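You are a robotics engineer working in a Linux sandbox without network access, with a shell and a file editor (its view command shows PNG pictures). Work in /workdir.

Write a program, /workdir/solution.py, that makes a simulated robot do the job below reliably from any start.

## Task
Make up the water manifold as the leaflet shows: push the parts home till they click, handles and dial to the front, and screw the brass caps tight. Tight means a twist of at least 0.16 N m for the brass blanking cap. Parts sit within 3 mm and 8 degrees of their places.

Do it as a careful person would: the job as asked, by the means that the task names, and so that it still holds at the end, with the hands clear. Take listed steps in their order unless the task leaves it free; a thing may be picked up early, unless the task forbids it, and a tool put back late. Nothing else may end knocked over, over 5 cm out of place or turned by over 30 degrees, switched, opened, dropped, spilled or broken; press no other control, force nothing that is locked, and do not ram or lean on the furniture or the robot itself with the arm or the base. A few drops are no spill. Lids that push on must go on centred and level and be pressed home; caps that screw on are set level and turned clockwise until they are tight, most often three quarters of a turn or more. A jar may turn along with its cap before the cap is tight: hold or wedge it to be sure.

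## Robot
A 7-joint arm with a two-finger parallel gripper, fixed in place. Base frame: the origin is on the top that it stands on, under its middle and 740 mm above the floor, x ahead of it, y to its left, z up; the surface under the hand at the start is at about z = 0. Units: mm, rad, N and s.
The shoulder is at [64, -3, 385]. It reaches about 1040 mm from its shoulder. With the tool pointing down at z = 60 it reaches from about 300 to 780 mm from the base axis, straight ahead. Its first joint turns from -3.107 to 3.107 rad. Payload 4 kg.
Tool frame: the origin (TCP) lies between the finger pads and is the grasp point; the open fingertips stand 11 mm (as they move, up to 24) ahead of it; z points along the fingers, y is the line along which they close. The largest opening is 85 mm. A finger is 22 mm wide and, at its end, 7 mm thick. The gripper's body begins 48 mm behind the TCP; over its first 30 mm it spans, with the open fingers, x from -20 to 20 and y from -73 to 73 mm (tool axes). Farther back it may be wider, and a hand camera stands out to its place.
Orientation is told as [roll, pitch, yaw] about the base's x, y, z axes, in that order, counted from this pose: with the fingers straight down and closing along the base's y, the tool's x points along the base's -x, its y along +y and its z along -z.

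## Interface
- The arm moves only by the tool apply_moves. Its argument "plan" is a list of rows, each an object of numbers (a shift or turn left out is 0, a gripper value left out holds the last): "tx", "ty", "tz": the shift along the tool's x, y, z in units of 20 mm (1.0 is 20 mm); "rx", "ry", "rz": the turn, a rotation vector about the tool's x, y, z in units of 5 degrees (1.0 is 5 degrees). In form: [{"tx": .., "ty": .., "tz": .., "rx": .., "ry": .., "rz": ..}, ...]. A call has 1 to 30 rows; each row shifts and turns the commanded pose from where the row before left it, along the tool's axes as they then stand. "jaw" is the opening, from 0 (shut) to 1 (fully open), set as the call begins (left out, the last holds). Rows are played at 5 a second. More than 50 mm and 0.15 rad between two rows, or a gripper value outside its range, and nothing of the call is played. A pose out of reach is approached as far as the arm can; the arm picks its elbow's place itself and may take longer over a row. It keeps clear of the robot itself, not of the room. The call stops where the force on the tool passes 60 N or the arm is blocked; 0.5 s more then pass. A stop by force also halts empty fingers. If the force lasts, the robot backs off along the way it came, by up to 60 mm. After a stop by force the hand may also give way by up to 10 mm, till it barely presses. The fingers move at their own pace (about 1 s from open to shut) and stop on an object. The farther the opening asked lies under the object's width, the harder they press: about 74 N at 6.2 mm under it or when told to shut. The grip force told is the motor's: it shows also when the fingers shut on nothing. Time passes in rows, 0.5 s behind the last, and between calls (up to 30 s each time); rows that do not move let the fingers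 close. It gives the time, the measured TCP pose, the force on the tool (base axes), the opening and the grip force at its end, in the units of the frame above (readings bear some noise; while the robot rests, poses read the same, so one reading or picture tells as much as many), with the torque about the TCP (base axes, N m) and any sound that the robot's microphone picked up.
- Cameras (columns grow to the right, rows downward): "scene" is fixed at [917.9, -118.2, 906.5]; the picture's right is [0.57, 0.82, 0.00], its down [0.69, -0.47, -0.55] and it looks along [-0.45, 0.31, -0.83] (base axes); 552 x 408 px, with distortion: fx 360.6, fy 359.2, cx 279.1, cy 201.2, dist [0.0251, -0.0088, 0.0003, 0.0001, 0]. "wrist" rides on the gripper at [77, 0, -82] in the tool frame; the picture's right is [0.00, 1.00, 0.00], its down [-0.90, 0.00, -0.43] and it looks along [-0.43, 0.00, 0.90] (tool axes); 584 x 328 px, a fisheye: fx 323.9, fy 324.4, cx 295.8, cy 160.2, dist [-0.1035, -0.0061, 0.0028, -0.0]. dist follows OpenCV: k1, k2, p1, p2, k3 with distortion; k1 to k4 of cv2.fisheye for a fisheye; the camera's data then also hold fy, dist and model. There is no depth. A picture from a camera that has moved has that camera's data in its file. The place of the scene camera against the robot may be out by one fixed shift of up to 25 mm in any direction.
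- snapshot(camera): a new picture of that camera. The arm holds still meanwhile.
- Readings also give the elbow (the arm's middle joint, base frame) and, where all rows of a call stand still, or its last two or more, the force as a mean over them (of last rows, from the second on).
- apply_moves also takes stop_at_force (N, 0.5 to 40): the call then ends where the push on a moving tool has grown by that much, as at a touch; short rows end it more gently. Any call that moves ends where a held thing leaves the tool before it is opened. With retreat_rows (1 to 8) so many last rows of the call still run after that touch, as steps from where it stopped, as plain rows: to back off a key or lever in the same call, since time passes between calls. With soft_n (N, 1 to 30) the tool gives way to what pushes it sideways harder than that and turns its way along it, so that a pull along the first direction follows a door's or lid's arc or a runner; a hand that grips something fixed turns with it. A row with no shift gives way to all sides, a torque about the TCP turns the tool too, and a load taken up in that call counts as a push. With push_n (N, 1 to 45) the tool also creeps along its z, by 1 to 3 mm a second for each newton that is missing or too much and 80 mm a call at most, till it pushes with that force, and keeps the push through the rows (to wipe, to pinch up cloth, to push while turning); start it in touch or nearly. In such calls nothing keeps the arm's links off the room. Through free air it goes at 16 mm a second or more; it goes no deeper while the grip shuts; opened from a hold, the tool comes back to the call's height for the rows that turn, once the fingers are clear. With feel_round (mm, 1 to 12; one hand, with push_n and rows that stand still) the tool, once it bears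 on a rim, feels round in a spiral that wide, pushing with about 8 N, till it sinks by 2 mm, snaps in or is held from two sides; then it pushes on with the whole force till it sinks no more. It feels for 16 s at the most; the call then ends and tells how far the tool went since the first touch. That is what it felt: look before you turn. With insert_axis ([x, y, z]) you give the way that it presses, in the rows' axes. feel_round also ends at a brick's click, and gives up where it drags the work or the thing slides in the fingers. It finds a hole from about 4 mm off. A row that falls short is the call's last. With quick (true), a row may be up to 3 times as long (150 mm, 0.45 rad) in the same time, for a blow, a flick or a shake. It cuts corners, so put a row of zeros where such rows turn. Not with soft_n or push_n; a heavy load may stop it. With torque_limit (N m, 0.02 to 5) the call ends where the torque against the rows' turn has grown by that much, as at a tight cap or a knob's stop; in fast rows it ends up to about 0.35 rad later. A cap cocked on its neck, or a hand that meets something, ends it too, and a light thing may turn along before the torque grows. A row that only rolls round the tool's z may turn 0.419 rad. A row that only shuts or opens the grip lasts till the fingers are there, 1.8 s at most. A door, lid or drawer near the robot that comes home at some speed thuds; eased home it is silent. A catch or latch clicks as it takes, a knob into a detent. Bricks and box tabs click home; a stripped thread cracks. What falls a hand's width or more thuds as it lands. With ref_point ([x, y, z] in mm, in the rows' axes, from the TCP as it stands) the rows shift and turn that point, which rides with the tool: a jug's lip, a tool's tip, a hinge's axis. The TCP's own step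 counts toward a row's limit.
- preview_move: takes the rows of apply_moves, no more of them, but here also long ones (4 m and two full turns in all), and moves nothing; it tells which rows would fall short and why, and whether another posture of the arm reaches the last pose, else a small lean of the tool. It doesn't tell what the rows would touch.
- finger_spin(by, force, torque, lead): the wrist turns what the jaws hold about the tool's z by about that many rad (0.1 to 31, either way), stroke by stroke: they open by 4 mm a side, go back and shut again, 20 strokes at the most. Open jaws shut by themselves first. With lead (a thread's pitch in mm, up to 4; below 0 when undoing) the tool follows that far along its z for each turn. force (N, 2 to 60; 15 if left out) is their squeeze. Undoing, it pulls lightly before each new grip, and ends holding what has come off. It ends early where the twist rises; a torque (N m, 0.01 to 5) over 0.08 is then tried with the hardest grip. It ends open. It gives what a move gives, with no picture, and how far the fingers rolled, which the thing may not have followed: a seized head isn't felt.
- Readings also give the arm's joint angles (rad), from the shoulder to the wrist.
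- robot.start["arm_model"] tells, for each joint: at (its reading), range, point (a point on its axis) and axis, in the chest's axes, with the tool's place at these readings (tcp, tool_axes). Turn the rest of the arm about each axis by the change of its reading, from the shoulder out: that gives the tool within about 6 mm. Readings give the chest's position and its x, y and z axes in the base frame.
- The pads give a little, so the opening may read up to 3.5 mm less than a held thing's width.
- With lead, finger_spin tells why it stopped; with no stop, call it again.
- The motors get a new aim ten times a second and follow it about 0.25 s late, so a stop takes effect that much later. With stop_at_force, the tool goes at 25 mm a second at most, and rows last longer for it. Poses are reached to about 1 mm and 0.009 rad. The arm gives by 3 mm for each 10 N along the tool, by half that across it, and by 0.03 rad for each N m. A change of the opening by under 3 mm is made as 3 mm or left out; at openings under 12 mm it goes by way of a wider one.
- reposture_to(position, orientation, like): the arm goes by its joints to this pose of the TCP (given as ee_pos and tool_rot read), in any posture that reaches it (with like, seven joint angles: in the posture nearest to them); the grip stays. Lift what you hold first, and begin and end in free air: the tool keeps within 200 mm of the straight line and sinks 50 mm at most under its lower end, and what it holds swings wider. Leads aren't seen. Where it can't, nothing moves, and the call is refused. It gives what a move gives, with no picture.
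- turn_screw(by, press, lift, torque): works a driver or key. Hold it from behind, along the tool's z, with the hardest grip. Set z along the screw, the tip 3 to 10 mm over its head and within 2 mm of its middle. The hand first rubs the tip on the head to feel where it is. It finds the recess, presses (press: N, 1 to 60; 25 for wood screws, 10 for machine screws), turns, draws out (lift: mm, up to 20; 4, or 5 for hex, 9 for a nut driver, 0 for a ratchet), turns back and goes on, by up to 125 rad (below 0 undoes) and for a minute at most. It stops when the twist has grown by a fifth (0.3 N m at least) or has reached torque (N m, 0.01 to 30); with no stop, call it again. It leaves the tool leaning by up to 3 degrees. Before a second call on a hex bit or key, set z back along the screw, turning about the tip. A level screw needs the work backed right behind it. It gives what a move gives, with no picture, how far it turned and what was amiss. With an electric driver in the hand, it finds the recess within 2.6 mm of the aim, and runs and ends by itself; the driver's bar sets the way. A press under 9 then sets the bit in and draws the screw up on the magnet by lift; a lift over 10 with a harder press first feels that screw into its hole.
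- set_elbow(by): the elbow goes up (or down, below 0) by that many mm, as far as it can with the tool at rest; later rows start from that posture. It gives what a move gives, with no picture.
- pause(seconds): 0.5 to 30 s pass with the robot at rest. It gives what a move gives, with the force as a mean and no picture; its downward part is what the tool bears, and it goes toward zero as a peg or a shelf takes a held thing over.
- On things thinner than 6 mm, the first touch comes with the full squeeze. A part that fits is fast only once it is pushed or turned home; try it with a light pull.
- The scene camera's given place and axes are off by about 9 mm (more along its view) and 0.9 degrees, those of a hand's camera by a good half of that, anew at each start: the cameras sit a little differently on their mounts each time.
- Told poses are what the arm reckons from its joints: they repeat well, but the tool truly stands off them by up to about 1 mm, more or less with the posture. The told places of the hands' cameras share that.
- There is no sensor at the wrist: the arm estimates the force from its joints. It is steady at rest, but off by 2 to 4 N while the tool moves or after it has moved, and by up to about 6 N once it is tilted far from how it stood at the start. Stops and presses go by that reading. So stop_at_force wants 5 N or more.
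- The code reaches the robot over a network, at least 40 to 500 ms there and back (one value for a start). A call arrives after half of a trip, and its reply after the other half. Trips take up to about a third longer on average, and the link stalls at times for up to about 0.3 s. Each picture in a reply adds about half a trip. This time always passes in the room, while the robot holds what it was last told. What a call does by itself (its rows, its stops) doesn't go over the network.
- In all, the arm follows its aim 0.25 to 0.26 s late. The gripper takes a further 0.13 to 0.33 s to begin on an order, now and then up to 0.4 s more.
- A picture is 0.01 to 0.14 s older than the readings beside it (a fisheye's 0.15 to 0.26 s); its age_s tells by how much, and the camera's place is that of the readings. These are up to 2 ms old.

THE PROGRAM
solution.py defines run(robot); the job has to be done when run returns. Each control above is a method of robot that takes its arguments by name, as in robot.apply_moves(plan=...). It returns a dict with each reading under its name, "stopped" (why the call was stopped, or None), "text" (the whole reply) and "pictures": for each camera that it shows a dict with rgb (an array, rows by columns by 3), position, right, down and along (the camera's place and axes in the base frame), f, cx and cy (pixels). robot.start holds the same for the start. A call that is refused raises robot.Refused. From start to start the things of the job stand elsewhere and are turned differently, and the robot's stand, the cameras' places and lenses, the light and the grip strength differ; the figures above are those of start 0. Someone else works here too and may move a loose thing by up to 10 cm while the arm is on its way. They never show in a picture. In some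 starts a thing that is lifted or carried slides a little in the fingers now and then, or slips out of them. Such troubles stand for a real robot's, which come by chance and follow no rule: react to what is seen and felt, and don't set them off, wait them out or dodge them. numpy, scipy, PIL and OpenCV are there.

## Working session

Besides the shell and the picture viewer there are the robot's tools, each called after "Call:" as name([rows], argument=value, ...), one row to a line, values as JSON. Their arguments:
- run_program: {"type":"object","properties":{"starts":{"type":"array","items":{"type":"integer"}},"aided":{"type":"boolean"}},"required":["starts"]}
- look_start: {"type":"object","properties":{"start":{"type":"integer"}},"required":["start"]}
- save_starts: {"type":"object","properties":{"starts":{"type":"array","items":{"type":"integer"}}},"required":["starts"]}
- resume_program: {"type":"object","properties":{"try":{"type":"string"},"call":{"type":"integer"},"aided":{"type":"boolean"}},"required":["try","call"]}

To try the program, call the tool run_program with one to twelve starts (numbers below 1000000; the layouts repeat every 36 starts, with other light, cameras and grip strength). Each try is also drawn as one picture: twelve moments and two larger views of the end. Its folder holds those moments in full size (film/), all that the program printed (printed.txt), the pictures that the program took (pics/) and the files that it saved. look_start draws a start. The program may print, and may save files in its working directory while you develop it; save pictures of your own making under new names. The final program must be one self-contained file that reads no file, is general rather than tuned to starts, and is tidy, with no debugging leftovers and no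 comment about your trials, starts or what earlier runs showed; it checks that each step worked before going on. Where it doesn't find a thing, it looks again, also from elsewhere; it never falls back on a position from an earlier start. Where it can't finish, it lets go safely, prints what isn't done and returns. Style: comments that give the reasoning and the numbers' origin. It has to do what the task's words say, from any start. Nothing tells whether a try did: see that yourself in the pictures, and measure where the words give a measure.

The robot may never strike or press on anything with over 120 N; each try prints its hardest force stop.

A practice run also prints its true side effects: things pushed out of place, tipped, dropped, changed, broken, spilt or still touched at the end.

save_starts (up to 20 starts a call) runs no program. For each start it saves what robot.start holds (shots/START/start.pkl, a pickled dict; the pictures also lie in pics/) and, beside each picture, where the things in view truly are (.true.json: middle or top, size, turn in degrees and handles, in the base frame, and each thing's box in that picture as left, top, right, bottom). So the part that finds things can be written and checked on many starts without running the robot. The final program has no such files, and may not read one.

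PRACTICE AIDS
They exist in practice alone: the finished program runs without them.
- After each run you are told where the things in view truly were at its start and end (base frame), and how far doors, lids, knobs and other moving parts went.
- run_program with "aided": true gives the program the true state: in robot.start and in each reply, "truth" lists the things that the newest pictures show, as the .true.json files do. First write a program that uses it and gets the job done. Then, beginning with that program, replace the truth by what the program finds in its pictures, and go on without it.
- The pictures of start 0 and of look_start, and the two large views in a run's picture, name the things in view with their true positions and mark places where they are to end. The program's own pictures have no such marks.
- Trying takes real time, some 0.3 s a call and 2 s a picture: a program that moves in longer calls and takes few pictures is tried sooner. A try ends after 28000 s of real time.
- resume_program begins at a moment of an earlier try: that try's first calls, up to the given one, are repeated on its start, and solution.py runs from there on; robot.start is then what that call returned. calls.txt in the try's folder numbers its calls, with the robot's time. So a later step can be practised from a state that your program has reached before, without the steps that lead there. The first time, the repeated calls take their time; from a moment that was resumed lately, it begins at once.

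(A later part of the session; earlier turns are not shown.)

```bash
cd /workdir && cat src/s3_vis.py
```

```text
# ---------------------------------------------------------------------------- pictures

# How each colour looks beside the bench's wood, which takes out exposure and colour cast.  A row
# is a share, then mean and spread of three log ratios: brightness, red to green, blue to green.
# The figures are the clusters that the things' pixels form in light, in shade and in glare.
COLOURS = {
    "bench": [(0.60, 0.0, 0.12, 0.0, 0.018, 0.0, 0.026), (0.20, -0.3, 0.3, 0.02, 0.022, -0.02, 0.035),
              (0.17, 0.13, 0.12, -0.04, 0.022, 0.06, 0.032), (0.02, -1.0, 0.5, 0.0, 0.05, 0.0, 0.07)],
    "white": [(0.8, 0.42, 0.18, -0.17, 0.03, 0.24, 0.036), (0.2, -0.1, 0.28, -0.11, 0.05, 0.16, 0.06)],
    "dial": [(1.0, 0.2, 0.3, -0.17, 0.03, 0.24, 0.04)],
    "dark": [(0.8, -0.55, 0.42, -0.17, 0.032, 0.25, 0.038), (0.2, -1.4, 0.35, -0.05, 0.07, 0.08, 0.1)],
    "brass": [(0.5, -0.4, 0.4, 0.03, 0.055, -0.41, 0.09), (0.45, -0.9, 0.35, 0.17, 0.07, -0.68, 0.17),
              (0.05, 0.4, 0.15, -0.08, 0.06, -0.4, 0.12)],
    "polished": [(0.45, -0.4, 0.4, 0.03, 0.055, -0.41, 0.09), (0.35, -0.9, 0.35, 0.17, 0.07, -0.68, 0.17),
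                 (0.2, 0.55, 0.13, -0.15, 0.06, -0.08, 0.22)],
    "copper": [(0.45, -0.8, 0.25, 0.53, 0.07, -0.52, 0.13), (0.4, -0.65, 0.35, 0.35, 0.1, -0.27, 0.12),
               (0.15, -2.1, 0.4, 0.66, 0.22, 0.0, 0.25)],
    "blue": [(0.6, -0.35, 0.3, -0.6, 0.12, 0.78, 0.09), (0.4, -0.3, 0.45, -0.36, 0.1, 0.6, 0.11)],
    "red": [(0.5, -0.85, 0.35, 0.9, 0.16, 0.07, 0.1), (0.5, -0.2, 0.3, 0.47, 0.22, 0.19, 0.06)],
    "green": [(0.65, -0.75, 0.35, -0.76, 0.15, -0.29, 0.1), (0.35, -0.2, 0.3, -0.5, 0.14, -0.05, 0.11)],
}
ANY_COLOUR = 0.06       # density of a colour that is none of these
# A colour only has to be likelier than the bench, since white in shade may look like dark in glare.
# But the gauge's dial has to be told from its back.
RIVALS = {"bench": [], "dial": ["bench", "dark"]}


def log_colours(rgb):
    """Brightness and the two colour ratios; 8 counts are added to calm the noise in the dark."""
    logs = np.log(rgb.astype(np.float32) + 8)
    return np.stack([logs.mean(-1), logs[..., 0] - logs[..., 1], logs[..., 2] - logs[..., 1]], -1)


def colour_evidence(rgb, wood):
    """For each colour an image that runs from -1 (surely not) to 1 (surely so)."""
    logs = log_colours(cv2.GaussianBlur(rgb.astype(np.float32), (0, 0), 0.6))
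    # The exposure changes from picture to picture, so the wood's brightness is read from each.
    is_wood = np.abs(logs[..., 1:] - wood).max(-1) < 0.06
    level = np.median(logs[is_wood, 0]) if is_wood.mean() > 0.05 else np.log(150)
    grain = (1.2 * np.exp(-logs[..., :1])) ** 2
    logs -= np.r_[level, wood].astype(np.float32)
    density = {}
    for colour, rows in COLOURS.items():
        density[colour] = 0
        for share, *figures in rows:
            variance = np.float32(figures[1::2]) ** 2 + grain
            exponent = ((logs - np.float32(figures[0::2])) ** 2 / variance).sum(-1)
            density[colour] += share * np.exp(-exponent / 2) / np.sqrt((2 * np.pi) ** 3 * variance.prod(-1))
    evidence = {}
    for colour, own in density.items():
        other = ANY_COLOUR + sum(density[rival] for rival in RIVALS.get(colour, ["bench"]))
        evidence[colour] = ((own - other) / (own + other)).astype(np.float32)
    return evidence


def edge_tensor(rgb):
    """Products of the colour gradients (xx, xy, yy) over the local brightness."""
    image = cv2.GaussianBlur(rgb.astype(np.float32), (0, 0), 0.7)
    light = cv2.GaussianBlur(image.mean(-1), (0, 0), 5)[..., None] + 25
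    # Shadows and highlights change the brightness alone, so a change of hue counts for more.
    image = 2.5 * image - 1.9 * image.mean(-1, keepdims=True)
    gx, gy = (cv2.Scharr(image, -1, *order) / (32 * light) for order in ((1, 0), (0, 1)))
    return np.dstack([(gx * gx).sum(-1), (gx * gy).sum(-1), (gy * gy).sum(-1)])


def told_pose(picture):
    """The camera's pose as the robot tells it: x to the right, y down, z along the view."""
    return frame(picture["position"], picture["along"], np.array(picture["right"], float))


class View:
    """A picture of the wrist camera.  The camera's mount is shared, so a calibration reaches all views."""

    def __init__(self, picture, camera, width):
        self.camera, self.told = camera, told_pose(picture)
        self.rgb = np.asarray(picture["rgb"])
        self.usable = camera.image_circle.copy()
        hand = hand_points(width)
        for side in (1, -1):
            finger = carry(np.linalg.inv(camera.in_tool @ camera.mount), hand[(hand[:, 2] > -60) & (side * hand[:, 1] > 0)])
            hull = cv2.convexHull(camera.pixels(finger).round().astype(np.int32))
            cv2.fillConvexPoly(self.usable, hull, 0)
            cv2.polylines(self.usable, [hull], True, 0, 21)

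    def evidence(self):
        return {colour: image * self.usable for colour, image in colour_evidence(self.rgb, self.camera.wood).items()}

    def edges(self):
        return edge_tensor(self.rgb) * self.usable[..., None]

    @property
    def pose(self):
        return self.told @ self.camera.mount

    @property
    def eye(self):
        return self.pose[:3, 3]

    def project(self, points):
        return self.camera.pixels(carry(np.linalg.inv(self.pose), points))

    def sample(self, image, points):
        """The image's values where the points show, and 0 outside of the picture."""
        pixels = self.project(points).astype(np.float32)
        table = np.resize(pixels, (pixels.size // 2048 + 1, 1024, 2))       # remap wants short rows
        values = cv2.remap(image, table, None, cv2.INTER_LINEAR).reshape(-1, *image.shape[2:])
        return values[:pixels.size // 2].reshape(pixels.shape[:-1] + image.shape[2:])

    def uncovered(self, thing, grow):
        """A mask of the pixels on which the thing does not show."""
        rays = self.camera.rays[::2, ::2] @ self.pose[:3, :3].T
        free = np.isinf(thing.entry(self.eye, rays.reshape(-1, 3), grow))
        return cv2.resize(np.float32(free).reshape(rays.shape[:2]), self.usable.shape[::-1])

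    def shows(self, points, hiders, rim=0):
        """Which points lie in the usable part of the picture, rim pixels from its edge, and are not hidden."""
        usable = cv2.erode(self.usable, np.ones((2 * rim + 1,) * 2, np.uint8), borderValue=0)
        return (self.sample(usable, points) > 0.9) & in_sight(points, self.eye, hiders)


class Camera:
    """The wrist camera.  mount is its true pose relative to the told one, wood the bench's hue."""

    def __init__(self, arm):
        picture = arm.reading["pictures"]["wrist"]
        self.arm, self.mount, self.wood = arm, np.eye(4), None
        self.in_tool = np.linalg.inv(arm.measured) @ told_pose(picture)
        self.focus, self.centre = np.array([picture["f"], picture["fy"]]), np.array([picture["cx"], picture["cy"]])
        self.bend = np.r_[np.array(picture["dist"])[::-1], 1]
        offsets = (np.dstack(np.indices(np.shape(picture["rgb"])[:2])[::-1]) - self.centre + 1e-6) / self.focus
        radius, angles = np.linalg.norm(offsets, axis=-1), np.linspace(0, 1.35, 300)
        angle = np.interp(radius, angles * np.polyval(self.bend, angles ** 2), angles)
        self.rays = np.dstack([unit(offsets) * np.sin(angle)[..., None], np.cos(angle)])
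        # The lens lights the picture up to 0.88 focal lengths from its middle.
        self.image_circle = (radius < 0.86).astype(np.float32)
        self.image_circle[[0, -1]] = 0

    def pixels(self, points):
        """Pixels of points in the camera's frame, by OpenCV's fisheye model."""
        off_axis = np.hypot(points[..., 0], points[..., 1]) + 1e-9
        angle = np.minimum(np.arctan2(off_axis, points[..., 2]), 1.35)
        return points[..., :2] * (angle * np.polyval(self.bend, angle ** 2) / off_axis)[..., None] * self.focus + self.centre

    def shoot(self):
        # A picture is up to 0.26 s old, so the arm has to have stood still for that long.
        self.arm.call("pause", seconds=0.5)
        return View(self.arm.robot.snapshot(camera="wrist")["pictures"]["wrist"], self, self.arm.width)

    def learn_wood(self, views):
        """Of all that shows in pictures from above, the wood is the only large thing that is warm in hue."""
        logs = np.concatenate([log_colours(view.rgb[view.usable > 0]) for view in views])
        hues = logs[logs[:, 0] > np.median(logs[:, 0]) - 0.2, 1:]
        warmth = hues[:, 0] - hues[:, 1]
        self.wood = np.median(hues[warmth > np.percentile(warmth, 70)], axis=0)
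        for reach in (0.12, 0.08, 0.08):
            self.wood = np.median(hues[np.abs(hues - self.wood).max(-1) < reach], axis=0)

    def viewpoints(self, target, distance, sight, spin):
        """Tool poses that aim the camera at the target, the nearest to the wished sight and spin first."""
        to_tool, options = np.linalg.inv(self.in_tool), []
        around = frame(target, sight, X + 0.01 * Y)
        for off, side in [(0, 0)] + list(itertools.product((15, 30, 45), range(0, 360, 45))):
            for roll in range(0, 360, 20):
                pose = around @ turn(Z * side * DEG) @ turn(X * off * DEG) @ turn(Z * (roll - side) * DEG)
                tool = pose @ shift(-Z * distance) @ to_tool
                cost = strain(tool) + 3 * off * DEG + 2 * max(0, lean_of(tool) - 30 * DEG)
                if cost < np.inf:
                    options.append((cost + 0.8 * abs(to_polar(tool)[5] - spin), tool))
        for _, tool in sorted(options, key=lambda option: option[0]):
            if (self.arm.clearance([tool], OPEN)[0] >= 20 and carry(tool, hand_points(OPEN))[:, 2].min() > 20
                    and in_sight(target[None], (tool @ self.in_tool)[:3, 3], self.arm.obstacles(), slack=50)[0]):
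                yield tool

    def look(self, target, distance, sight=-Z, spin=None):
        """Takes a picture of the target from about this distance."""
        if spin is None:
            spin = np.clip(to_polar(self.arm.pose)[5], -1.5, 1.5)
        for tool in itertools.islice(self.viewpoints(np.array(target, float), distance, sight, spin), 0, 36, 3):
            try:
                self.arm.go(tool, OPEN)
            except NoWay:
                continue
            return self.shoot()
        raise NoWay("no place from which to look")


# ---------------------------------------------------------------------------- matching models

def cast(thing, eye, step):
    """Points on the thing as an eye in its frame sees it, by colour; "bench" is a halo round it."""
    across = frame(thing.bounds.pose[:3, 3], thing.bounds.pose[:3, 3] - eye, X + 0.1 * Y + 0.01 * Z)
    corners = carry(np.linalg.inv(across) @ thing.bounds.pose, lattice(*zip(-thing.bounds.half, thing.bounds.half)))
    distance = np.linalg.norm(across[:3, 3] - eye)
    reach = np.abs(corners[:, :2] * distance / np.maximum(distance + corners[:, 2:], distance / 3)).max(0) + 12
    rays = unit(carry(across, lattice(*(np.arange(step / 2 - r, r, step) for r in reach), [0])) - eye)
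    depths = np.array([solid.entry(eye, rays) for solid in thing.solids])
    depth, colours = depths.min(0), np.array([solid.colour or "" for solid in thing.solids])[depths.argmin(0)]
    inner, outer = (np.min([s.entry(eye, rays, grow) for s in thing.solids if s.colour in COLOURS], axis=0)
                    for grow in (3, 9))
    halo = np.isinf(inner) & np.isfinite(outer)
    faces = {"bench": eye + rays[halo] * (outer[halo, None] + 9)}
    for colour in sorted(set(colours[np.isfinite(depth)]) & set(COLOURS)):
        hit = np.isfinite(depth) & (colours == colour)
        faces[colour] = eye + rays[hit] * depth[hit, None]
    return faces


class Sketch:
    """How a thing would show in a view: coloured points on its faces and points on its outline."""

    def __init__(self, thing, view, others):
        self.view, pose = view, thing.pose
        eye = carry(np.linalg.inv(pose), view.eye[None])[0]
        pixel = np.linalg.norm(thing.middle - view.eye) / view.camera.focus[0]
        step = max(pixel, np.sqrt(np.prod(np.sort(thing.bounds.half)[1:]) / 250))

        faces = cast(thing, eye, step)
        whole = sum(len(points) for colour, points in faces.items() if colour != "bench")
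        self.faces = {colour: points[view.shows(carry(pose, points), others)] for colour, points in faces.items()}
        self.halo = self.faces.pop("bench")
        self.count = sum(map(len, self.faces.values()))
        self.share = self.count / max(whole, 1)
        self.area = self.count * (step / pixel) ** 2            # in pixels
        points, tangents = map(np.concatenate, zip(*(s.outline(eye, 1.5 * step) for s in thing.solids if s.colour)))
        seen = view.shows(carry(pose, points), others + [thing]) & (thing.distance(points) > -0.1)
        self.outline = points[seen]
        along = view.project(carry(pose, self.outline + tangents[seen])) - view.project(carry(pose, self.outline))
        self.length = np.linalg.norm(along, axis=1) + 1e-9
        ny, nx = along.T / self.length * [[-1], [1]]
        self.across = np.c_[nx * nx, 2 * nx * ny, ny * ny]

    def colour_match(self, poses):
        """From -1 to 1: how well the picture's colours bear out the thing at each of the poses."""
        view = self.view
        total = sum(view.sample(view.evidence[c], carry(poses, p)).sum(-1) for c, p in self.faces.items())
        return total / max(self.count, 1)

    def verdict(self, pose):
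        """The colour match, held down where one of the thing's main colours is lacking."""
        each = [self.view.sample(self.view.evidence[c], carry(pose, p)).mean()
                for c, p in self.faces.items() if len(p) > self.count / 8]
        return min(self.colour_match(pose), min(each) + 0.8)

    def halo_match(self, poses):
        return self.view.sample(self.view.evidence["bench"], carry(poses, self.halo)).sum(-1) / max(len(self.halo), 1)

    def edge_match(self, poses):
        """From 0 to about 1: how well the picture's edges follow the outline."""
        tensor = self.view.sample(self.view.edges, carry(poses, self.outline))
        across = np.maximum((tensor * self.across).sum(-1), 0)
        strength = np.log1p(across / (0.002 + tensor[..., 0] + tensor[..., 2] - across).clip(0.002)) / 3
        return strength @ self.length / max(self.length.sum(), 1e-9)

    def match(self, poses):
        return self.colour_match(poses) + 0.3 * self.halo_match(poses) + self.edge_match(poses)


def refine(thing, views, others, reach, finest=0.15):
    """Moves the thing to where it matches the views best, within reach (x, y, z, yaw), coarse to fine.

    Returns the colour match and the edge match there; a view counts by the area that it shows.
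    """
    step = np.array(reach, float) / 2
    for level in itertools.count():
        if level in (0, 2):
            sketches = [s for s in (Sketch(thing, view, others) for view in views) if s.count > 8 and s.share > 0.25]
            if not sketches:
                return -1, 0
            weights = np.array([s.area for s in sketches]) / sum(s.area for s in sketches)
        offsets = lattice(*(np.arange(-2, 3) * s if s else [0] for s in step))
        turns = {a: shift(thing.middle) @ turn(Z * a) @ shift(-thing.middle) @ thing.pose for a in set(offsets[:, 3])}
        poses = np.array([turns[a] for a in offsets[:, 3]])
        poses[:, :3, 3] += offsets[:, :3]
        scores = weights @ [s.match(poses) for s in sketches]
        thing.pose = poses[np.argmax(scores - 1e-6 * np.abs(offsets).sum(1))]
        if step[:3].max() <= finest:
            return weights @ [(s.verdict(thing.pose), s.edge_match(thing.pose)) for s in sketches]
        step /= 2


class Chart:
    """Maps that pool several views, leaving out where known things show.

    They cover a level rectangle, given by two corners in the frame of a pose, with cells step apart.
    """

    def __init__(self, views, known, pose, corners, step):
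        self.views, self.pose, self.step = views, pose, step
        self.axes = [np.arange(corners[0][i], corners[1][i], step) for i in (0, 1)]
        self.masks, self.tables = [view.usable for view in views], {}
        for thing in known:
            self.cover(thing)

    def cover(self, thing):
        self.masks = [mask * view.uncovered(thing, 4) for mask, view in zip(self.masks, self.views)]

    def covers(self, point):
        local = carry(np.linalg.inv(self.pose), point[None])[0]
        return all(axis[0] < local[i] < axis[-1] for i, axis in enumerate(self.axes))

    def evidence(self, colour, height):
        """The map of a colour's evidence at a height; near and steep views count the most."""
        if height not in self.tables:
            grid = carry(self.pose, lattice(*self.axes, [height])).reshape(len(self.axes[0]), -1, 3)
            self.tables[height] = [(view.project(grid).astype(np.float32),
                                    np.float32(400 * view.eye[2] / np.linalg.norm(grid - view.eye, axis=-1) ** 2) ** 2)
                                   for view in self.views]
        total, weight = 0, 0.02
        for view, mask, (pixels, trust) in zip(self.views, self.masks, self.tables[height]):
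            total += trust * cv2.remap(view.evidence[colour] * mask, pixels, None, cv2.INTER_LINEAR)
            weight += trust * cv2.remap(mask, pixels, None, cv2.INTER_LINEAR)
        return total / weight

    def search(self, thing, rest):
        """Scores and poses of the three best matches of the thing in this way of resting."""
        faces = cast(thing, carry(np.linalg.inv(rest), 3000 * Z[None])[0], self.step / 2)
        # A colour counts by the root of its area, so that a small handle tells the valves apart.
        inside = sum(np.sqrt(len(points)) for colour, points in faces.items() if colour != "bench")
        # The thing is cut into level layers of one colour; each is slid over the map for its height.
        layers = []
        for colour, points in faces.items():
            points = carry(rest, points)
            levels = points[:, 2] // 40
            for level in set(levels):
                layer = points[levels == level]
                weight = 0.7 / len(points) if colour == "bench" else 1 / (inside * np.sqrt(len(points)))
                layers.append((weight * self.evidence(colour, round(layer[:, 2].mean() / 5) * 5), layer))
        reach = int(max(np.linalg.norm(layer[:, :2], axis=1).max() for _, layer in layers) / self.step) + 1
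        cells = (np.arange(-reach, reach + 2) - 0.5) * self.step
        yaws, scores = spaced(0, 2 * np.pi, 2 / reach)[1:], []
        for yaw in yaws:
            kernels = [np.histogram2d(*carry(turn(Z * yaw), layer)[:, :2].T, cells)[0] for _, layer in layers]
            scores.append(sum(cv2.filter2D(image, -1, kernel, borderType=cv2.BORDER_CONSTANT)
                              for (image, _), kernel in zip(layers, kernels)))
        best, found = np.max(scores, axis=0), []
        for _ in range(3):
            i, j = np.unravel_index(best.argmax(), best.shape)
            yaw = yaws[np.argmax([image[i, j] for image in scores])]
            found.append((best[i, j], self.pose @ on_bench(self.axes[0][i], self.axes[1][j], yaw) @ rest))
            cv2.circle(best, (int(j), int(i)), reach // 2, -9, -1)
        return found


def calibrate(camera, board, close, far):
    """Finds the camera's mount and the manifold's pose from where the ports' mouths show in the views.

    Close views that differ by the tool's spin tell the mount's side shift, the ports' known
    spacing tells its depth, and the far views its tilt.  Returns the misfit in pixels.
    """
    mouths = np.array([(x, 0, PORT_MOUTH) for x in PORTS], float)
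    for views, reach in ((close, (24, 24, 24, 0.06)), (close + far, (4, 4, 0, 0.02))):
        sightings = []
        for view in views:
            seen = Thing("manifold", board.solids, board.pose)
            refine(seen, [view], [], reach, finest=1)
            for mouth in mouths:
                one = Thing("port", port(mouth[0]), seen.pose)
                _, edge = refine(one, [view], [], (2, 2, 0, 0), finest=0.1)
                if edge > 0.3 and view.shows(carry(one.pose, mouth[None]), [], rim=15)[0]:
                    sightings.append((view, mouth, view.project(carry(one.pose, mouth[None]))[0]))

        def misfits(values):
            camera.mount = shift(values[:3]) @ turn(values[3:6] / 1000)
            board.pose = on_bench(values[6], values[7], values[8] / 1000)
            errors = [view.project(carry(board.pose, mouth[None]))[0] - pixel for view, mouth, pixel in sightings]
            # The mount is off by some 6 mm and 8 mrad; that weak prior steadies the solution.
            return np.r_[np.ravel(errors), values[:6] / (20, 20, 30, 15, 15, 15)]

        if len(sightings) < 8:
            return np.inf
        guess = np.r_[np.zeros(6), board.pose[:2, 3], 1000 * yaw_of(board.pose)]
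        errors = misfits(least_squares(misfits, guess, loss="soft_l1", f_scale=0.7).x)[:-6]
    return np.sqrt(np.mean(errors ** 2))
```

```bash
cd /workdir && cat src/s3b_scene.py
```

```text
# ---------------------------------------------------------------------------- finding things

# Least matches with which a thing counts as seen.  Things that are really there score about twice
# as much; paint spots, shadows and the bench's edge may match in colour, but not in their edges.
LEAST_SCORE, LEAST_COLOUR, LEAST_EDGE = 0.5, 0.25, 0.36
CLOSE = 220             # distance for a close look, at which a pixel is 0.7 mm


class Scene:
    """Where the things are, as far as the pictures have shown."""

    def __init__(self, robot, parts):
        self.parts = parts
        self.manifold, self.rack, self.walls, self.leaflet = manifold(), rack(), walls(), leaflet()
        self.fixtures = [stand(), self.manifold, self.rack, self.leaflet]
        self.arm = Arm(robot, self.obstacles)
        self.camera = Camera(self.arm)

    def known(self, but=None):
        return [t for t in self.fixtures + self.parts if t.pose is not None and t is not but]

    def missing(self):
        return [part for part in self.parts if part.pose is None]

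    def obstacles(self):
        if self.leaflet.pose is None:
            return self.known() + [floor_space(290)] + [self.walls] * (self.walls.pose is not None)
        return self.known() + [self.walls] + [floor_space(100)] * bool(self.missing() and self.arm.load is None)

    def on_manifold(self, point):
        return carry(self.manifold.pose, np.array([point], float))[0]

    def proposals(self, thing, chart):
        """Poses worth trying for a thing, each with a bias for the likelier ones."""
        rests = list(thing.rests.values()) if isinstance(thing, Part) else [np.eye(4)]
        found = [(score, 0.15 * (rest is rests[0]), pose) for rest in rests for score, pose in chart.search(thing, rest)]
        found.sort(key=lambda item: -item[0] - item[1])
        self.dbg = [round(float(f[0]), 2) for f in found[:4]]
        found = [item[1:] for item in found[:4] if item[0] > max(LEAST_SCORE, found[0][0] - 0.35)]
        if isinstance(thing, Part):
            # What has come to lie on the board lies higher by the board's thickness.
            for i, (bias, pose) in enumerate(found):
                x, y, _ = (np.linalg.inv(self.manifold.pose) @ pose @ thing.bounds.pose)[:3, 3]
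                found[i] = bias, shift(BOARD[2] * Z * (abs(x) < BOARD[0] and abs(y) < BOARD[1])) @ pose
        if thing.kind == "gauge":
            found += [(0, pose @ turn(Z * np.pi)) for _, pose in found]
        if thing.kind == "pipe":
            # From above a standing pipe is too small for the chart, but it can only stand in a hole.
            found += [(0, shift(hole)) for hole in carry(self.manifold.pose, np.array(RACK_HOLES)) if chart.covers(hole)]
        if thing.pose is not None:
            found.append((0.25, thing.pose))
        return found

    def identify(self, thing, chart):
        """Gives the thing the pose that the chart's views bear out best, or None.  Tells whether it has one."""
        results, others = [], self.known(but=thing)
        for bias, thing.pose in self.proposals(thing, chart):
            if gaps([t for t in others if isinstance(t, Part)], thing.middle[None], 5)[0] < 3:
                continue
            views = [view for view in chart.views if view.shows(thing.middle[None], others)[0]] or chart.views
            views = sorted(views, key=lambda view: np.linalg.norm(view.eye - thing.middle))[:3]
            reach = 2 * chart.step
            colour, edge = refine(thing, views, others, (reach, reach, 0, 0.15), finest=reach / 20)
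            self.dbg.append((round(float(colour), 2), round(float(edge), 2)))
            if colour > LEAST_COLOUR and edge > LEAST_EDGE:
                results.append((colour + edge + bias, thing.pose))
        thing.pose = max(results, key=lambda result: result[0])[1] if results else None
        return thing.pose is not None

    def survey(self):
        """Finds everything, from high above at first, and calibrates the camera on the way."""
        views = self.find_manifold()
        self.find_leaflet(views)
        for _ in range(2):
            close = []
            for spin in (0, -1.7, 1.7):
                upright = from_polar(to_polar(self.manifold.pose @ DOWN)[0], 400, 0, 0, 0, spin)
                close.append(self.camera.look(self.on_manifold(PORT_MOUTH * Z), 240, (upright @ self.camera.in_tool)[:3, 2], spin))
            if calibrate(self.camera, self.manifold, close, views) < 0.7:
                break
        else:
            raise Trouble("the ports do not show where they should, so the camera is not calibrated")
        self.rack.pose = self.walls.pose = self.manifold.pose
        refine(self.leaflet, views + close, self.known(but=self.leaflet), (24, 24, 0, 0.08), finest=1)
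        # Only a slanting look tells the long pipes from the short ones.
        views.append(self.look_aslant(self.rack.middle + 40 * Z, 300, self.manifold.pose[:3, 1]))
        self.find_parts(views + close)

    def look_aslant(self, target, distance, line):
        """Looks down at 27 degrees from the upright, along a level line, from the side away from the robot."""
        return self.camera.look(target, distance, unit(-Z - 0.5 * line * np.sign(line @ (target - SHOULDER))))

    def find_manifold(self):
        views = []
        for bearing in (0, 0.9, -0.9):
            # Upright, the camera looks back at the near half of the bench; leaning, at the far half.
            for reach, lean in ((400, 0), (330, -28 * DEG)):
                self.arm.go(from_polar(bearing, reach, 420, 0, lean, 0), OPEN)
                views.append(self.camera.shoot())
            self.camera.learn_wood(views)
            if self.identify(self.manifold, Chart(views, self.known(), np.eye(4), ((-100, -750), (950, 750)), 8)):
                break
        else:
            raise Trouble("the manifold is not to be seen")
        # Only the small blue inlet tells its two ends apart, which wants a nearer look.
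        views.append(self.camera.look(self.on_manifold(PORT_MOUTH * Z), 400))
        results = []
        for self.manifold.pose in (self.manifold.pose, self.manifold.pose @ turn(Z * np.pi)):
            results.append((refine(self.manifold, views, [], (16, 16, 0, 0.05), finest=1)[0], self.manifold.pose))
        self.manifold.pose = self.rack.pose = self.walls.pose = max(results, key=lambda result: result[0])[1]
        return views

    def find_leaflet(self, views):
        """The leaflet stands behind the manifold.  It is the only tall thing, and it is easily pushed over."""
        for x in (0, -250, 250):
            try:
                views.append(self.camera.look(self.on_manifold((x, 230, 90)), 520))
            except NoWay:
                continue
            if self.identify(self.leaflet, Chart(views, self.known(), self.manifold.pose, ((-600, -100), (600, 600)), 12)):
                return
        raise Trouble("the leaflet is not to be seen")

    def find_parts(self, views, near=None):
        """Takes pictures of the bench, beginning near a point, until no part is missing."""
        near = self.manifold.middle if near is None else near
        self.spot_parts(views)
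        for distance in (480, 300):
            cells = carry(self.manifold.pose, lattice(*(np.arange(a, b, 30) for a, b in list(zip(*BENCH))[:2]), [14]))
            behind_card = ~in_sight(cells, self.leaflet.middle + 900 * Z, [self.leaflet])
            cells = cells[(gaps(self.known(), cells, 9) > 8) & ~behind_card]
            while self.missing():
                for view in views:
                    range_, drop = np.linalg.norm(cells - view.eye, axis=1), view.eye[2] - 14
                    seen = view.shows(cells, self.known(), rim=20) & (range_ < 1.4 * distance) & (range_ < 1.4 * drop)
                    cells = cells[~seen]
                if not len(cells):
                    break
                around = np.linalg.norm(cells[:, None] - cells, axis=-1) < distance / 3
                best = np.argmax(around.sum(1) ** 0.5 - np.linalg.norm(cells - near, axis=1) / 40)
                target, cells = cells[around[best]].mean(0), cells[np.linalg.norm(cells - cells[best], axis=1) > 65]
                try:
                    views = [self.camera.look(target, distance)]
                except NoWay:
                    continue
                self.spot_parts(views)
        if self.missing():
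            raise Trouble("not to be seen: " + ", ".join(part.name for part in self.missing()))

    def spot_parts(self, views):
        if not views:
            return
        chart = Chart(views, self.known(), self.manifold.pose, BENCH, 3.5)
        # A part that would also fit a piece of another one is sought after that one.
        order = ("valve", "coupler", "gauge", "cap", "pipe")
        for part in sorted(self.missing(), key=lambda part: (order.index(part.kind), -part.length)):
            if self.identify(part, chart):
                chart.cover(part)

    def bears_out(self, part, view):
        """False where the view shows the part's place well, and the part is not there."""
        seen = Thing(part.name, part.solids, part.pose)
        others = self.known(but=part)
        if Sketch(seen, view, others).share < 0.6:
            return True
        return refine(seen, [view], others, (5, 5, 0, 0), finest=1.5)[0] > 0.1

    def inspect(self, part):
        """Measures a loose part from close above.  Parts that have left their places are found anew."""
        for _ in range(3):
            if self.missing():
                self.find_parts([], self.arm.pose[:3, 3])
            middle = part.middle
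            if part.kind == "pipe" and part.pose[2, 2] > 0.5:
                view = self.look_aslant(middle, CLOSE, self.manifold.pose[:3, 1])
            else:
                view = self.camera.look(middle, CLOSE)
            for other in self.parts:
                if (other is not part and not other.seated and np.linalg.norm(other.middle - middle) < 170
                        and not self.bears_out(other, view)):
                    other.pose = None
            self.identify(part, Chart([view], self.known(but=part), shift(middle * [1, 1, 0]), ((-90, -90), (90, 90)), 3))
            if not self.missing() and np.linalg.norm(part.middle - middle) < 40:
                return
            self.find_parts([view], middle)
        raise Trouble(f"a close look does not bear out the {part.name}")

    def measure_front(self, part):
        """How far a seated valve or gauge is turned from the front."""
        # From straight above a valve's lever shows best, but the gauge's two faces do not show at all.
        slants = (-0.6, 0.6) if part.kind == "gauge" else (0,)
        views = [self.camera.look(part.middle, CLOSE, unit(slant * self.manifold.pose[:3, 1] - Z)) for slant in slants]
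        seen, others = Thing(part.name, part.solids), self.known(but=part)
        results = []
        for angle in range(0, 360, 15):
            seen.pose = part.seat @ turn(Z * angle * DEG)
            sketches = [Sketch(seen, view, others) for view in views]
            results.append((sum(s.colour_match(seen.pose) + s.edge_match(seen.pose) for s in sketches), seen.pose))
        seen.pose = max(results, key=lambda result: result[0])[1]
        colour, edge = refine(seen, views, others, (3, 3, 0, 0.2), finest=0.1)
        if colour < 0.1 or edge < LEAST_EDGE:
            raise Trouble(f"the {part.name} does not show on its seat")
        angle = difference(part.seat, seen.pose)[1][2]
        part.pose = part.seat @ turn(Z * angle)
        return angle
```

```bash
cd /workdir && cat src/s4_plan.py src/s5_job.py src/d_wrap.py
```

```text
# ---------------------------------------------------------------------------- holds and places

HOVER = 90              # the hand waits this far behind a hold, where the camera sees the part well
ABOVE = 45              # a carried part stops this far above its place, clear of any socket's rim
BENCH_GAP = 2           # left between the fingertips and the bench


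class Hold:
    """A tool pose that grips a part; part_pose is the part's pose, maybe taken end for end."""

    def __init__(self, tool, part_pose, width, cost, exact):
        self.tool, self.part_pose, self.width, self.cost = tool, part_pose, width, cost
        self.exact = exact          # the jaws square the part up well enough to fit it from this hold
        self.opening = None

    @property
    def hover(self):
        return self.tool @ shift(-Z * HOVER)

    def tool_for(self, part_pose):
        return part_pose @ np.linalg.inv(self.part_pose) @ self.tool


def leaning_tools(closing, lean):
    """Both tool orientations that close along a level direction and lean about it."""
    z = -Z * np.cos(lean) - np.cross(closing, Z) * np.sin(lean)
    return [frame((0, 0, 0), z, np.cross(side * closing, z)) for side in (1, -1)]


def upright_holds(part, pose):
    """Holds from above on a part that stands on one of its ends."""
    width, depth = part.top_hold
    upside_down = pose[2, 2] < 0
    if upside_down and part.kind == "valve":
        width, depth = 27, 18
    top = carry(pose, np.array([Z * (0 if upside_down else part.length)]))[0]
    # The gauge is held by its two faces, the round parts from any side.
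    bearings = [yaw_of(pose)] if part.kind == "gauge" else np.arange(0, 180, 15) * DEG
    for bearing, lean in itertools.product(bearings, np.arange(-60, 61, 15) * DEG):
        for tool in leaning_tools(np.array([np.cos(bearing), np.sin(bearing), 0]), lean):
            tip = top + (tool[:3, 2] - Z) * depth / 2
            tip[2] = max(tip[2], BENCH_GAP + 11 * abs(np.sin(lean)))
            yield Hold(shift(tip) @ tool @ shift(-Z * fingertip(width)), pose, width, abs(lean) * 3, True)


def lying_holds(part, pose):
    """Holds on a lying part.  Leaning towards its upper end lets the hand stand it up."""
    along, width, offset = part.lying_hold
    axis = unit(pose[:3, 2] * [1, 1, 0])
    across = np.cross(Z, axis)
    middle = pose[:3, 3] + axis * along + across * offset * np.sign(across @ pose[:3, 0])
    ways = [(across, middle, width, True)]
    if part.kind == "gauge":
        ways += [(turn(Z * a * DEG)[:3, :3] @ across, middle, width, False) for a in (-50, -25, 25, 50)]
    elif part.length < 70:
        ways.append((axis, pose[:3, 3] + axis * part.length / 2, part.length, False))
    for (closing, middle, width, exact), lean in itertools.product(ways, np.arange(-60, 66, 5) * DEG):
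        for tool in leaning_tools(closing, lean):
            # The pads' lowest corners come down beside the place that is to be held.
            tip = (middle + 11 * tool[:3, 2]) * [1, 1, 0] + Z * (BENCH_GAP + 11 * abs(np.sin(lean)))
            if part.kind == "cap":
                tip[2] += 4
            cost = max(0, abs(lean) - 50 * DEG) * 4 + (0 if exact else 1)
            yield Hold(shift(tip) @ tool @ shift(-Z * fingertip(width)), pose, width, cost, exact)


def holds(part, pose):
    if abs(pose[2, 2]) > 0.5:
        return list(upright_holds(part, pose))
    ends = [pose, pose @ upside_down(part.length)] if part.reversible else [pose]
    return [hold for end in ends for hold in lying_holds(part, end)]


class Planner:
    """Chooses how to hold a part and where to take it."""

    def __init__(self, arm):
        self.arm = arm
        self.tried = []             # tool poses of the present step's earlier tries

    def cost(self, tool):
        """The arm's strain at a pose; a new try prefers other poses than those that have failed."""
        like = [difference(tool, other) for other in self.tried]
        return strain(tool) + 2 * sum(np.linalg.norm(move) < 25 and np.linalg.norm(spin) < 0.3 for move, spin in like)

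    def is_free(self, tools, opening, part, margin):
        lowest = carry(np.array(tools), hand_points(opening))[..., 2].min()
        return lowest > BENCH_GAP - 1 and self.arm.clearance(tools, opening, ignore=[part], limit=margin).min() >= margin

    def free_holds(self, part, candidates, margin):
        """The holds that the hand can come down to and lift from, with cost and opening, cheapest first."""
        found = []
        for hold in candidates:
            hold.cost += max(self.cost(hold.tool), strain(hold.hover), strain(shift(Z * 40) @ hold.tool))
            way = [hold.tool @ shift(-Z * back) for back in (0, 20, 45, HOVER)]
            way += [shift(Z * up) @ hold.tool for up in (20, 45)]
            for extra, cost in ((20, 0), (11, 1)):
                hold.opening = min(hold.width + extra, OPEN)
                if hold.cost < np.inf and self.is_free(way, hold.opening, part, margin):
                    hold.cost += cost
                    found.append(hold)
                    break
        return sorted(found, key=lambda hold: hold.cost)

    def placings(self, part, hold, poses, margin):
        """Of (cost, pose) pairs those to which the hold can bring the part, with the arm's cost added."""
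        options = []
        for cost, placed in poses:
            tool = hold.tool_for(placed)
            spin = to_polar(tool)[5]
            cost += self.cost(tool) + 4 * max(0, lean_of(tool) - 45 * DEG)
            options.append((cost + 0.25 * abs(spin - to_polar(hold.tool)[5]) + 0.3 * abs(spin), placed))
        for cost, placed in sorted(options, key=lambda option: option[0]):
            way = [shift(Z * up) @ hold.tool_for(placed) for up in (1, 15, 35, 60)]
            if cost < np.inf and self.is_free(way, min(hold.width + 12, OPEN), part, margin):
                yield cost, placed

    def rehearse(self, part, hold, places, start):
        """The first of the places that the arm can go through with, and its state there; or None."""
        arm = self.arm
        try:
            angles = arm.plan(*start, hold.hover, hold.opening)[1]
        except NoWay:
            return None
        way = straight(hold.hover, hold.tool, 30)
        states = arm.joints.track(angles, way, elbow_up=False)
        if len(states) < len(way):
            return None
        load = carry(np.linalg.inv(hold.tool) @ hold.part_pose, part.skin)
        for placed in places:
            above = shift(Z * ABOVE) @ hold.tool_for(placed)
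            try:
                angles = arm.plan(hold.tool, states[-1][0], above, hold.width, load, ignore=[part])[1]
            except NoWay:
                continue
            if arm.joints.track(angles, [hold.tool_for(placed)], elbow_up=False):
                return placed, (above, angles)
        return None

    def fitting(self, part, pose, seat, start, margin):
        """A hold on the part at this pose, and the pose in which that puts it on its seat; or None."""
        # With more lean than this the hand would lie on the manifold.
        candidates = [h for h in holds(part, pose) if h.exact and lean_of(h.tool_for(seat)) < 71 * DEG]
        turns = [(1.0 * (part.has_front and angle != 0), seat @ turn(Z * angle * DEG)) for angle in range(0, 360, 15)]
        options = []
        for hold in self.free_holds(part, candidates, margin)[:24]:
            places = list(itertools.islice(self.placings(part, hold, turns, margin), 7))[::3]
            if places:
                options.append((hold.cost + places[0][0], hold, [placed for _, placed in places]))
        for _, hold, places in sorted(options, key=lambda option: option[0])[:8]:
            result = self.rehearse(part, hold, places, start)
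            if result:
                return hold, result[0]
        return None

    def spots(self, part, bench):
        """Places round the manifold with room for a part and for the hand, the handiest first."""
        points = carry(bench, lattice(np.arange(-440, 450, 40), np.arange(-240, 250, 40), [20]))
        room = gaps([t for t in self.arm.obstacles() if t is not part], points, 130)
        radius = np.hypot(*(points - SHOULDER)[:, :2].T)
        cost = np.abs(radius - 520) / 100 + (130 - room) / 30 + np.linalg.norm(points - part.middle, axis=1) / 500
        chosen = []
        for i in np.argsort(cost):
            if room[i] > 55 and all(np.linalg.norm(points[i] - other) > 100 for other in chosen):
                chosen.append(points[i])
        return [point * [1, 1, 0] for point in chosen[:6]]

    def resting(self, part, seat, bench, start, margin):
        """A hold and a place on the bench from which the part can then be fitted; or None."""
        candidates = self.free_holds(part, holds(part, part.pose), margin)
        for spot, hold in itertools.product(self.spots(part, bench), candidates[:4] + candidates[4:40:6]):
            poses = []
            for rest, yaw, roll in itertools.product(part.rests, range(0, 360, 30), range(0, 360, 30)):
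                placed = shift(spot) @ turn(Z * yaw * DEG) @ part.rests[rest] @ turn(Z * roll * DEG)
                tool = hold.tool_for(placed)
                rolls = rest == "lying" and not part.has_front
                if rest in part.handy and (roll == 0 or rolls) and abs(tool[2, 1]) < 0.25 and lean_of(tool) < 66 * DEG:
                    # The next hold is easiest with the part's upper end towards the robot.
                    poses.append((1 + placed[:3, 2] @ unit(spot - SHOULDER * [1, 1, 0]), placed))
            for _, placed in itertools.islice(self.placings(part, hold, poses, 8), 3):
                result = self.rehearse(part, hold, [placed], start)
                if result and self.fitting(part, placed, seat, result[1], 7):
                    return hold, placed
        return None


# ---------------------------------------------------------------------------- the job

TOUCH = 7               # a push that is surely a touch: the force reading drifts by up to 4 N
FIRM = 53               # above the firmest push fit (45 N) and below the arm's own stop (60 N)
TIGHT = 0.28            # N m: well over the 0.16 that is asked for
CAP_SET, CAP_TRAVEL = 5, 7      # a cap set on a valve overlaps its thread by 5, and screws down 7 more
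FRONT_TOLERANCE = 3.5 * DEG     # 8 degrees are allowed; a look is good to about 1.5


def kit():
    """The parts in the leaflet's order, each with its port's place and the height of its foot."""
    pipes = [pipe("long pipe", 96), pipe("short pipe", 66), pipe("long pipe", 96), pipe("short pipe", 66)]
    fittings = [valve("blue"), valve("red"), valve("green"), coupler()]
    ends = [cap(), cap(), cap(), gauge()]
    for x, lower, middle, upper in zip(PORTS, pipes, fittings, ends):
        lower.place = x, PORT_FLOOR
        middle.place = x, PORT_FLOOR + lower.length - SOCKET_DEPTH
        upper.place = x, middle.place[1] + middle.length - (CAP_SET if upper.kind == "cap" else SOCKET_DEPTH)
        upper.base = middle
    # The red valve is the lowest, so its cap goes on while its neighbours leave the most room.
    return pipes + fittings + [ends[1], ends[0], ends[2], ends[3]]


class Job:
    def __init__(self, robot):
        self.parts = kit()
        self.scene = Scene(robot, self.parts)
        self.arm, self.camera = self.scene.arm, self.scene.camera
        self.planner = Planner(self.arm)
        self.held = None            # the part in the hand, and the hold with which it was taken
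        self.done = []

    def run(self):
        self.persist(self.scene.survey)
        for part in self.parts:
            part.seat = self.scene.manifold.pose @ shift([part.place[0], 0, part.place[1]]) @ turn(-Z * np.pi / 2)
        for part in self.parts:
            self.persist(self.mount, part)
            self.done.append(part)
            self.planner.tried.clear()

    def persist(self, step, *arguments):
        """Tries a step until it works.  Every try begins with an empty hand and a new look."""
        for tries_left in reversed(range(7)):
            try:
                return step(*arguments)
            except Trouble as trouble:
                print("trouble:", trouble)
                self.recover()
                if not tries_left:
                    raise

    def mount(self, part):
        for _ in range(4):
            if not part.seated:
                self.bring(part)
        if not part.seated:
            raise Trouble(f"the {part.name} is still not within the hand's reach")
        if part.kind == "cap":
            self.screw(part)
        else:
            self.secure(part, part)

    # ------------------------------------------------------------------------ carrying

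    def bring(self, part):
        """Sets the part loosely on its seat or, if it lies awkwardly for that, on a better spot."""
        scene, planner = self.scene, self.planner
        scene.inspect(part)
        start = self.arm.pose, self.arm.angles
        # A part that reaches into a fixture in the model really leans on it, at a slant that is not known.
        leans = part.pose[2, 2] < 0.5 and gaps([scene.manifold, scene.rack], carry(part.pose, part.skin), 1).min() < -3
        for margin in (7, 2.5):
            plan = not leans and planner.fitting(part, part.pose, part.seat, start, margin)
            if plan:
                self.pick(part, plan[0])
                return self.insert(plan[1])
            plan = planner.resting(part, part.seat, scene.manifold.pose, start, margin)
            if plan:
                self.pick(part, plan[0])
                return self.set_down(plan[1])
        raise Trouble(f"the hand finds no hold on the {part.name}")

    def pick(self, part, hold):
        arm = self.arm
        self.planner.tried.append(hold.tool)
        arm.go(hold.hover, hold.opening)
        if not self.scene.bears_out(part, self.camera.shoot()):
            part.pose = None
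            raise Trouble(f"the {part.name} is no longer where it was")
        # The fingertips may well meet the bench at the very end.
        if arm.feel(hold.tool, TOUCH + 2) and np.linalg.norm(difference(arm.measured, hold.tool)[0]) > 4:
            arm.move(hold.hover)
            raise Trouble(f"the hand met something on its way to the {part.name}")
        arm.grip(0)
        if abs(arm.width - hold.width + 1) > 4:
            width = arm.width
            arm.grip(hold.opening)
            arm.move(hold.hover)
            raise Trouble(f"the jaws closed to {width:.0f} mm, which is not the {part.name}")
        hold.tool, hold.width = arm.pose, arm.width
        self.held, part.pose = (part, hold), None
        arm.load = carry(np.linalg.inv(hold.tool) @ hold.part_pose, part.skin)
        if arm.feel(shift(Z * 30) @ hold.tool, 25):
            raise Trouble(f"the {part.name} is caught")

    def carry_to(self, placed):
        """Carries the held part to above a pose.  Returns the tool pose that puts it there."""
        part, hold = self.held
        goal = hold.tool_for(placed)
        self.planner.tried.append(goal)
        self.arm.go(shift(Z * ABOVE) @ goal)
        if self.arm.width < hold.width - 4:
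            raise Trouble(f"the {part.name} has slipped out")
        return goal

    def release(self, placed):
        arm = self.arm
        part, hold = self.held
        arm.grip(min(hold.width + 13, OPEN))
        self.held, arm.load, part.pose = None, None, placed
        arm.move(shift(Z * 60) @ arm.pose)

    def set_down(self, placed):
        goal = self.carry_to(placed)
        self.arm.feel(shift(Z * 4) @ goal, TOUCH) or self.arm.feel(shift(-Z * 8) @ goal, TOUCH, step=2)
        self.release(placed)

    def insert(self, placed):
        """Lowers the held part into its socket, or a cap onto its thread, and lets go."""
        arm = self.arm
        part = self.held[0]
        goal = self.carry_to(placed)
        # A push fit slides freely up to its last millimetre, so it is let go short of that; a cap is set down.
        overlap, end = (CAP_SET, -3) if part.kind == "cap" else (23, 7)

        def height():
            return arm.measured[2, 3] - goal[2, 3]

        if part.kind == "cap":
            touched = arm.feel(shift(Z * 9) @ goal, TOUCH) or arm.feel(shift(Z * end) @ goal, TOUCH - 1, step=1.5)
        else:
            touched = arm.feel(shift(Z * end) @ goal, TOUCH, step=3)
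        print(f"  insert {part.name}: touched {touched} at {height():.1f} F {arm.force}")
        if touched and height() > 0.62 * overlap:
            arm.play([arm.pose] * 5, push_n=10, feel_round=6, insert_axis=(-arm.pose[2, :3]).tolist())
            print("  feel_round", arm.reading["stopped"], (arm.measured - goal)[:3, 3].round(1))
            arm.pose = arm.measured
            if height() > 0.62 * overlap:
                arm.move(shift(Z * 30) @ arm.pose)
                raise Trouble(f"the {part.name} does not go onto its seat")
        part.seated = True
        self.release(placed)

    def recover(self):
        """Leaves the hand empty and in free air.  A part that it still holds is put back where it was."""
        arm = self.arm
        arm.pose = arm.measured
        if self.held:
            part, hold = self.held
            try:
                if arm.width > hold.width - 4 and arm.opening == 0:
                    arm.raise_elbow()
                    self.set_down(hold.part_pose)
            except Trouble as trouble:
                print("trouble:", trouble)
        if self.held:
            self.held, arm.load = None, None
            arm.grip(min(hold.width + 13, OPEN))
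        arm.play(straight(arm.pose, shift(Z * 50) @ arm.pose, 25))
        arm.raise_elbow()

    # ------------------------------------------------------------------------ making fast

    def top_tool(self, part, width, depth, spins):
        """The best upright tool pose on the part's axis whose fingertips reach depth below its upper end."""
        tip = part.pose[:3, 3] + Z * (part.length - depth)
        options = []
        for yaw in (0, np.pi) if part.kind == "gauge" and width else np.arange(0, 360, 15) * DEG:
            tool = shift(tip) @ turn(Z * (yaw_of(part.pose) + yaw + np.pi / 2)) @ DOWN @ shift(-Z * fingertip(width))
            gap = self.arm.clearance([tool], width and width + 16, ignore=[part, part.base], limit=8)[0]
            options.append((strain(tool) + spins(to_polar(tool)[5]) + 8 - gap, tool))
        return min(options, key=lambda option: option[0])[1]

    def take_top(self, part, spins):
        """Brings the open jaws round the upper end of a seated part."""
        width, depth = part.top_hold
        tool = self.top_tool(part, width, depth, spins)
        self.arm.go(shift(Z * (depth + 15)) @ tool, width + 16)
        if self.arm.feel(tool, TOUCH + 2):
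            raise Trouble(f"the hand met something at the {part.name}")
        return tool

    def secure(self, part, top):
        """Turns a seated part to the front and presses it home, both by way of the part on top (or itself)."""
        if part.has_front:
            self.turn_to_front(part, top)
        self.press(top)
        if part.has_front and abs(self.scene.measure_front(part)) > 1.5 * FRONT_TOLERANCE:
            raise Trouble(f"the {part.name} has turned under the push")

    def turn_to_front(self, part, top):
        arm = self.arm
        for _ in range(4):
            error = self.scene.measure_front(part)
            print(f"  front {part.name}: {error / DEG:.1f}")
            if abs(error) < FRONT_TOLERANCE:
                return
            # Seen from above the tool's spin runs clockwise, so it grows by the error.
            tool = self.take_top(top, lambda spin: max(abs(spin), abs(spin + error)))
            arm.grip(top.top_hold[0] - 4)
            if arm.width < top.top_hold[0] - 3.5:
                print("  width", arm.width)
            arm.follow([tool @ turn(Z * angle) for angle in np.sign(error) * spaced(0, abs(error), 0.12)[1:]])
            arm.grip(top.top_hold[0] + 16)
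            arm.move(shift(Z * (top.top_hold[1] + 15)) @ arm.pose)
        raise Trouble(f"the {part.name} does not turn to the front")

    def press(self, part):
        """Pushes on the part's upper end with the shut fingertips until it clicks."""
        arm = self.arm
        now = to_polar(arm.pose)[5]
        tool = self.top_tool(part, 0, 0, lambda spin: 0.3 * abs(spin - now) + 0.3 * abs(spin))
        arm.go(shift(Z * 32) @ tool, 0)
        arm.sounds.clear()
        idle = arm.force
        touched = arm.feel(shift(Z * 6) @ tool, TOUCH) or arm.feel(shift(-Z * 8) @ tool, TOUCH, step=2)
        height = arm.measured[2, 3] - tool[2, 3]
        log = []
        while touched and height < 9 and not arm.heard("snap") and arm.force[2] < FIRM - 2:
            # The arm gives sideways under a push; following the side force keeps the push straight.
            step = min(9, FIRM - arm.force[2]) * SPRING
            aside = ((arm.force - idle) * [0.08, 0.08, 0]).clip(-0.7, 0.7)
            touched = not arm.play([shift(aside - Z * step) @ arm.pose] * 2) and arm.pose[2, 3] > tool[2, 3] - 35
            height = arm.measured[2, 3] - tool[2, 3]
            log.append(f"{height:.1f}/{arm.force.round().astype(int).tolist()}")
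        print(f"  press {part.name}:", log[0] if log else height, log[-2:], arm.sounds)
        arm.move(shift(Z * 32) @ tool, step=12)
        if abs(height) > 3.5:
            raise Trouble(f"the {part.name} stands {height:.0f} mm off its height")
        if not arm.heard("snap"):
            print("  NO SNAP")

    def screw(self, part):
        """Turns a cap that sits on its valve until the twist rises."""
        arm = self.arm
        # The wrist makes its longest strokes when they begin 1.2 rad before its middle.
        self.take_top(part, lambda spin: abs(spin + 1.2))
        arm.raise_elbow()
        arm.sounds.clear()
        rolled, start = 0, arm.measured[2, 3]
        for _ in range(6):
            stopped = arm.call("finger_spin", by=9, force=15, torque=TIGHT, lead=2)
            arm.pose, arm.opening = arm.measured, arm.width
            rolled += arm.reading["fingers rolled"]
            print(f"  spin {rolled:.1f} dz {arm.measured[2, 3] - start:.1f} F {arm.force} {stopped} {arm.sounds}")
            if stopped or arm.heard("pop"):
                break
        arm.move(shift(Z * 30) @ arm.pose)
        part.pose = shift(-Z * CAP_TRAVEL) @ part.seat
        print(f"  front {part.base.name}: {self.scene.measure_front(part.base) / DEG:.1f}")


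def run(robot):
    job = Job(robot)
    try:
        job.run()
    except Trouble:
        print("not done:", ", ".join(part.name for part in job.parts if part not in job.done))
    else:
        print("the manifold is made up")


# ---- dev only: logging
import time, traceback, pickle
class Proxy:
    def __init__(s, robot):
        s.r=robot; s.Refused=robot.Refused; s.start=robot.start; s.n=0; s.shots=[]; s.last=robot.start; s.log=open('log.txt','w'); s.truth=None
    def __getattr__(s,name):
        f=getattr(s.r,name)
        def g(**k):
            s.n+=1; rep=f(**k)
            if name=='snapshot':
                p=dict(rep['pictures']['wrist']); p['png']=cv2.imencode('.png',np.asarray(p.pop('rgb'))[:,:,::-1])[1]
                who=[f.name for f in traceback.extract_stack()[:-1] if f.name not in('shoot','look','g','persist','run','mount','<module>','_run','inner')]
                s.shots.append(dict(label='/'.join(who[-2:]),pic=p,width=s.last['gripper_width'],truth=rep.get('truth'),n=s.n)); s.truth=rep.get('truth')
                s.log.write('#%d snapshot %d %s\n'%(s.n,len(s.shots)-1,s.shots[-1]['label']))
            elif 'ee_pos' in rep:
                s.last=rep; o={a:b for a,b in k.items() if a!='plan'}
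                s.log.write('#%d %.1f %s%s %s p=%s F=%s w=%.1f q=%s %s %s\n'%(s.n,rep['t'],name,len(k['plan']) if 'plan' in k else '',o or '',rep['ee_pos'],rep['ft_force'],rep['gripper_width'],np.round(rep['joint angles'],1).tolist(),rep.get('heard') or '',rep['stopped'] or ('OUT OF REACH' if 'out of reach' in rep['text'] else '')))
            s.log.flush()
            return rep
        return g
_print=print
def run(robot):
    global print
    rb=Proxy(robot); job=Job(rb); short=[]
    def print(*a):
        m=' '.join(map(str,a)); rb.log.write('>> '+m+'\n')
        if not m.startswith(' '): _print('#%d'%rb.n,m[:150])
    poses=[]
    shoot=job.camera.shoot
    def logged():
        v=shoot(); poses.append([(t.name,t.pose,getattr(t,'seated',0)) for t in job.scene.fixtures+job.parts]); return v
    job.camera.shoot=logged
    try:
        job.run(); print('DONE t=%.0f cpu=%.0f pics=%d'%(rb.last['t'],time.process_time(),len(rb.shots)))
    except Trouble:
        print('not done:',', '.join(p.name for p in job.parts if p not in job.done))
    except Exception:
        _print(traceback.format_exc()[-900:])
    finally:
        pickle.dump(dict(shots=rb.shots,poses=poses,mount=job.camera.mount,in_tool=job.camera.in_tool,wood=job.camera.wood,start={k:v for k,v in rb.start.items() if k!='pictures'}),open('data.pkl','wb'))
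```

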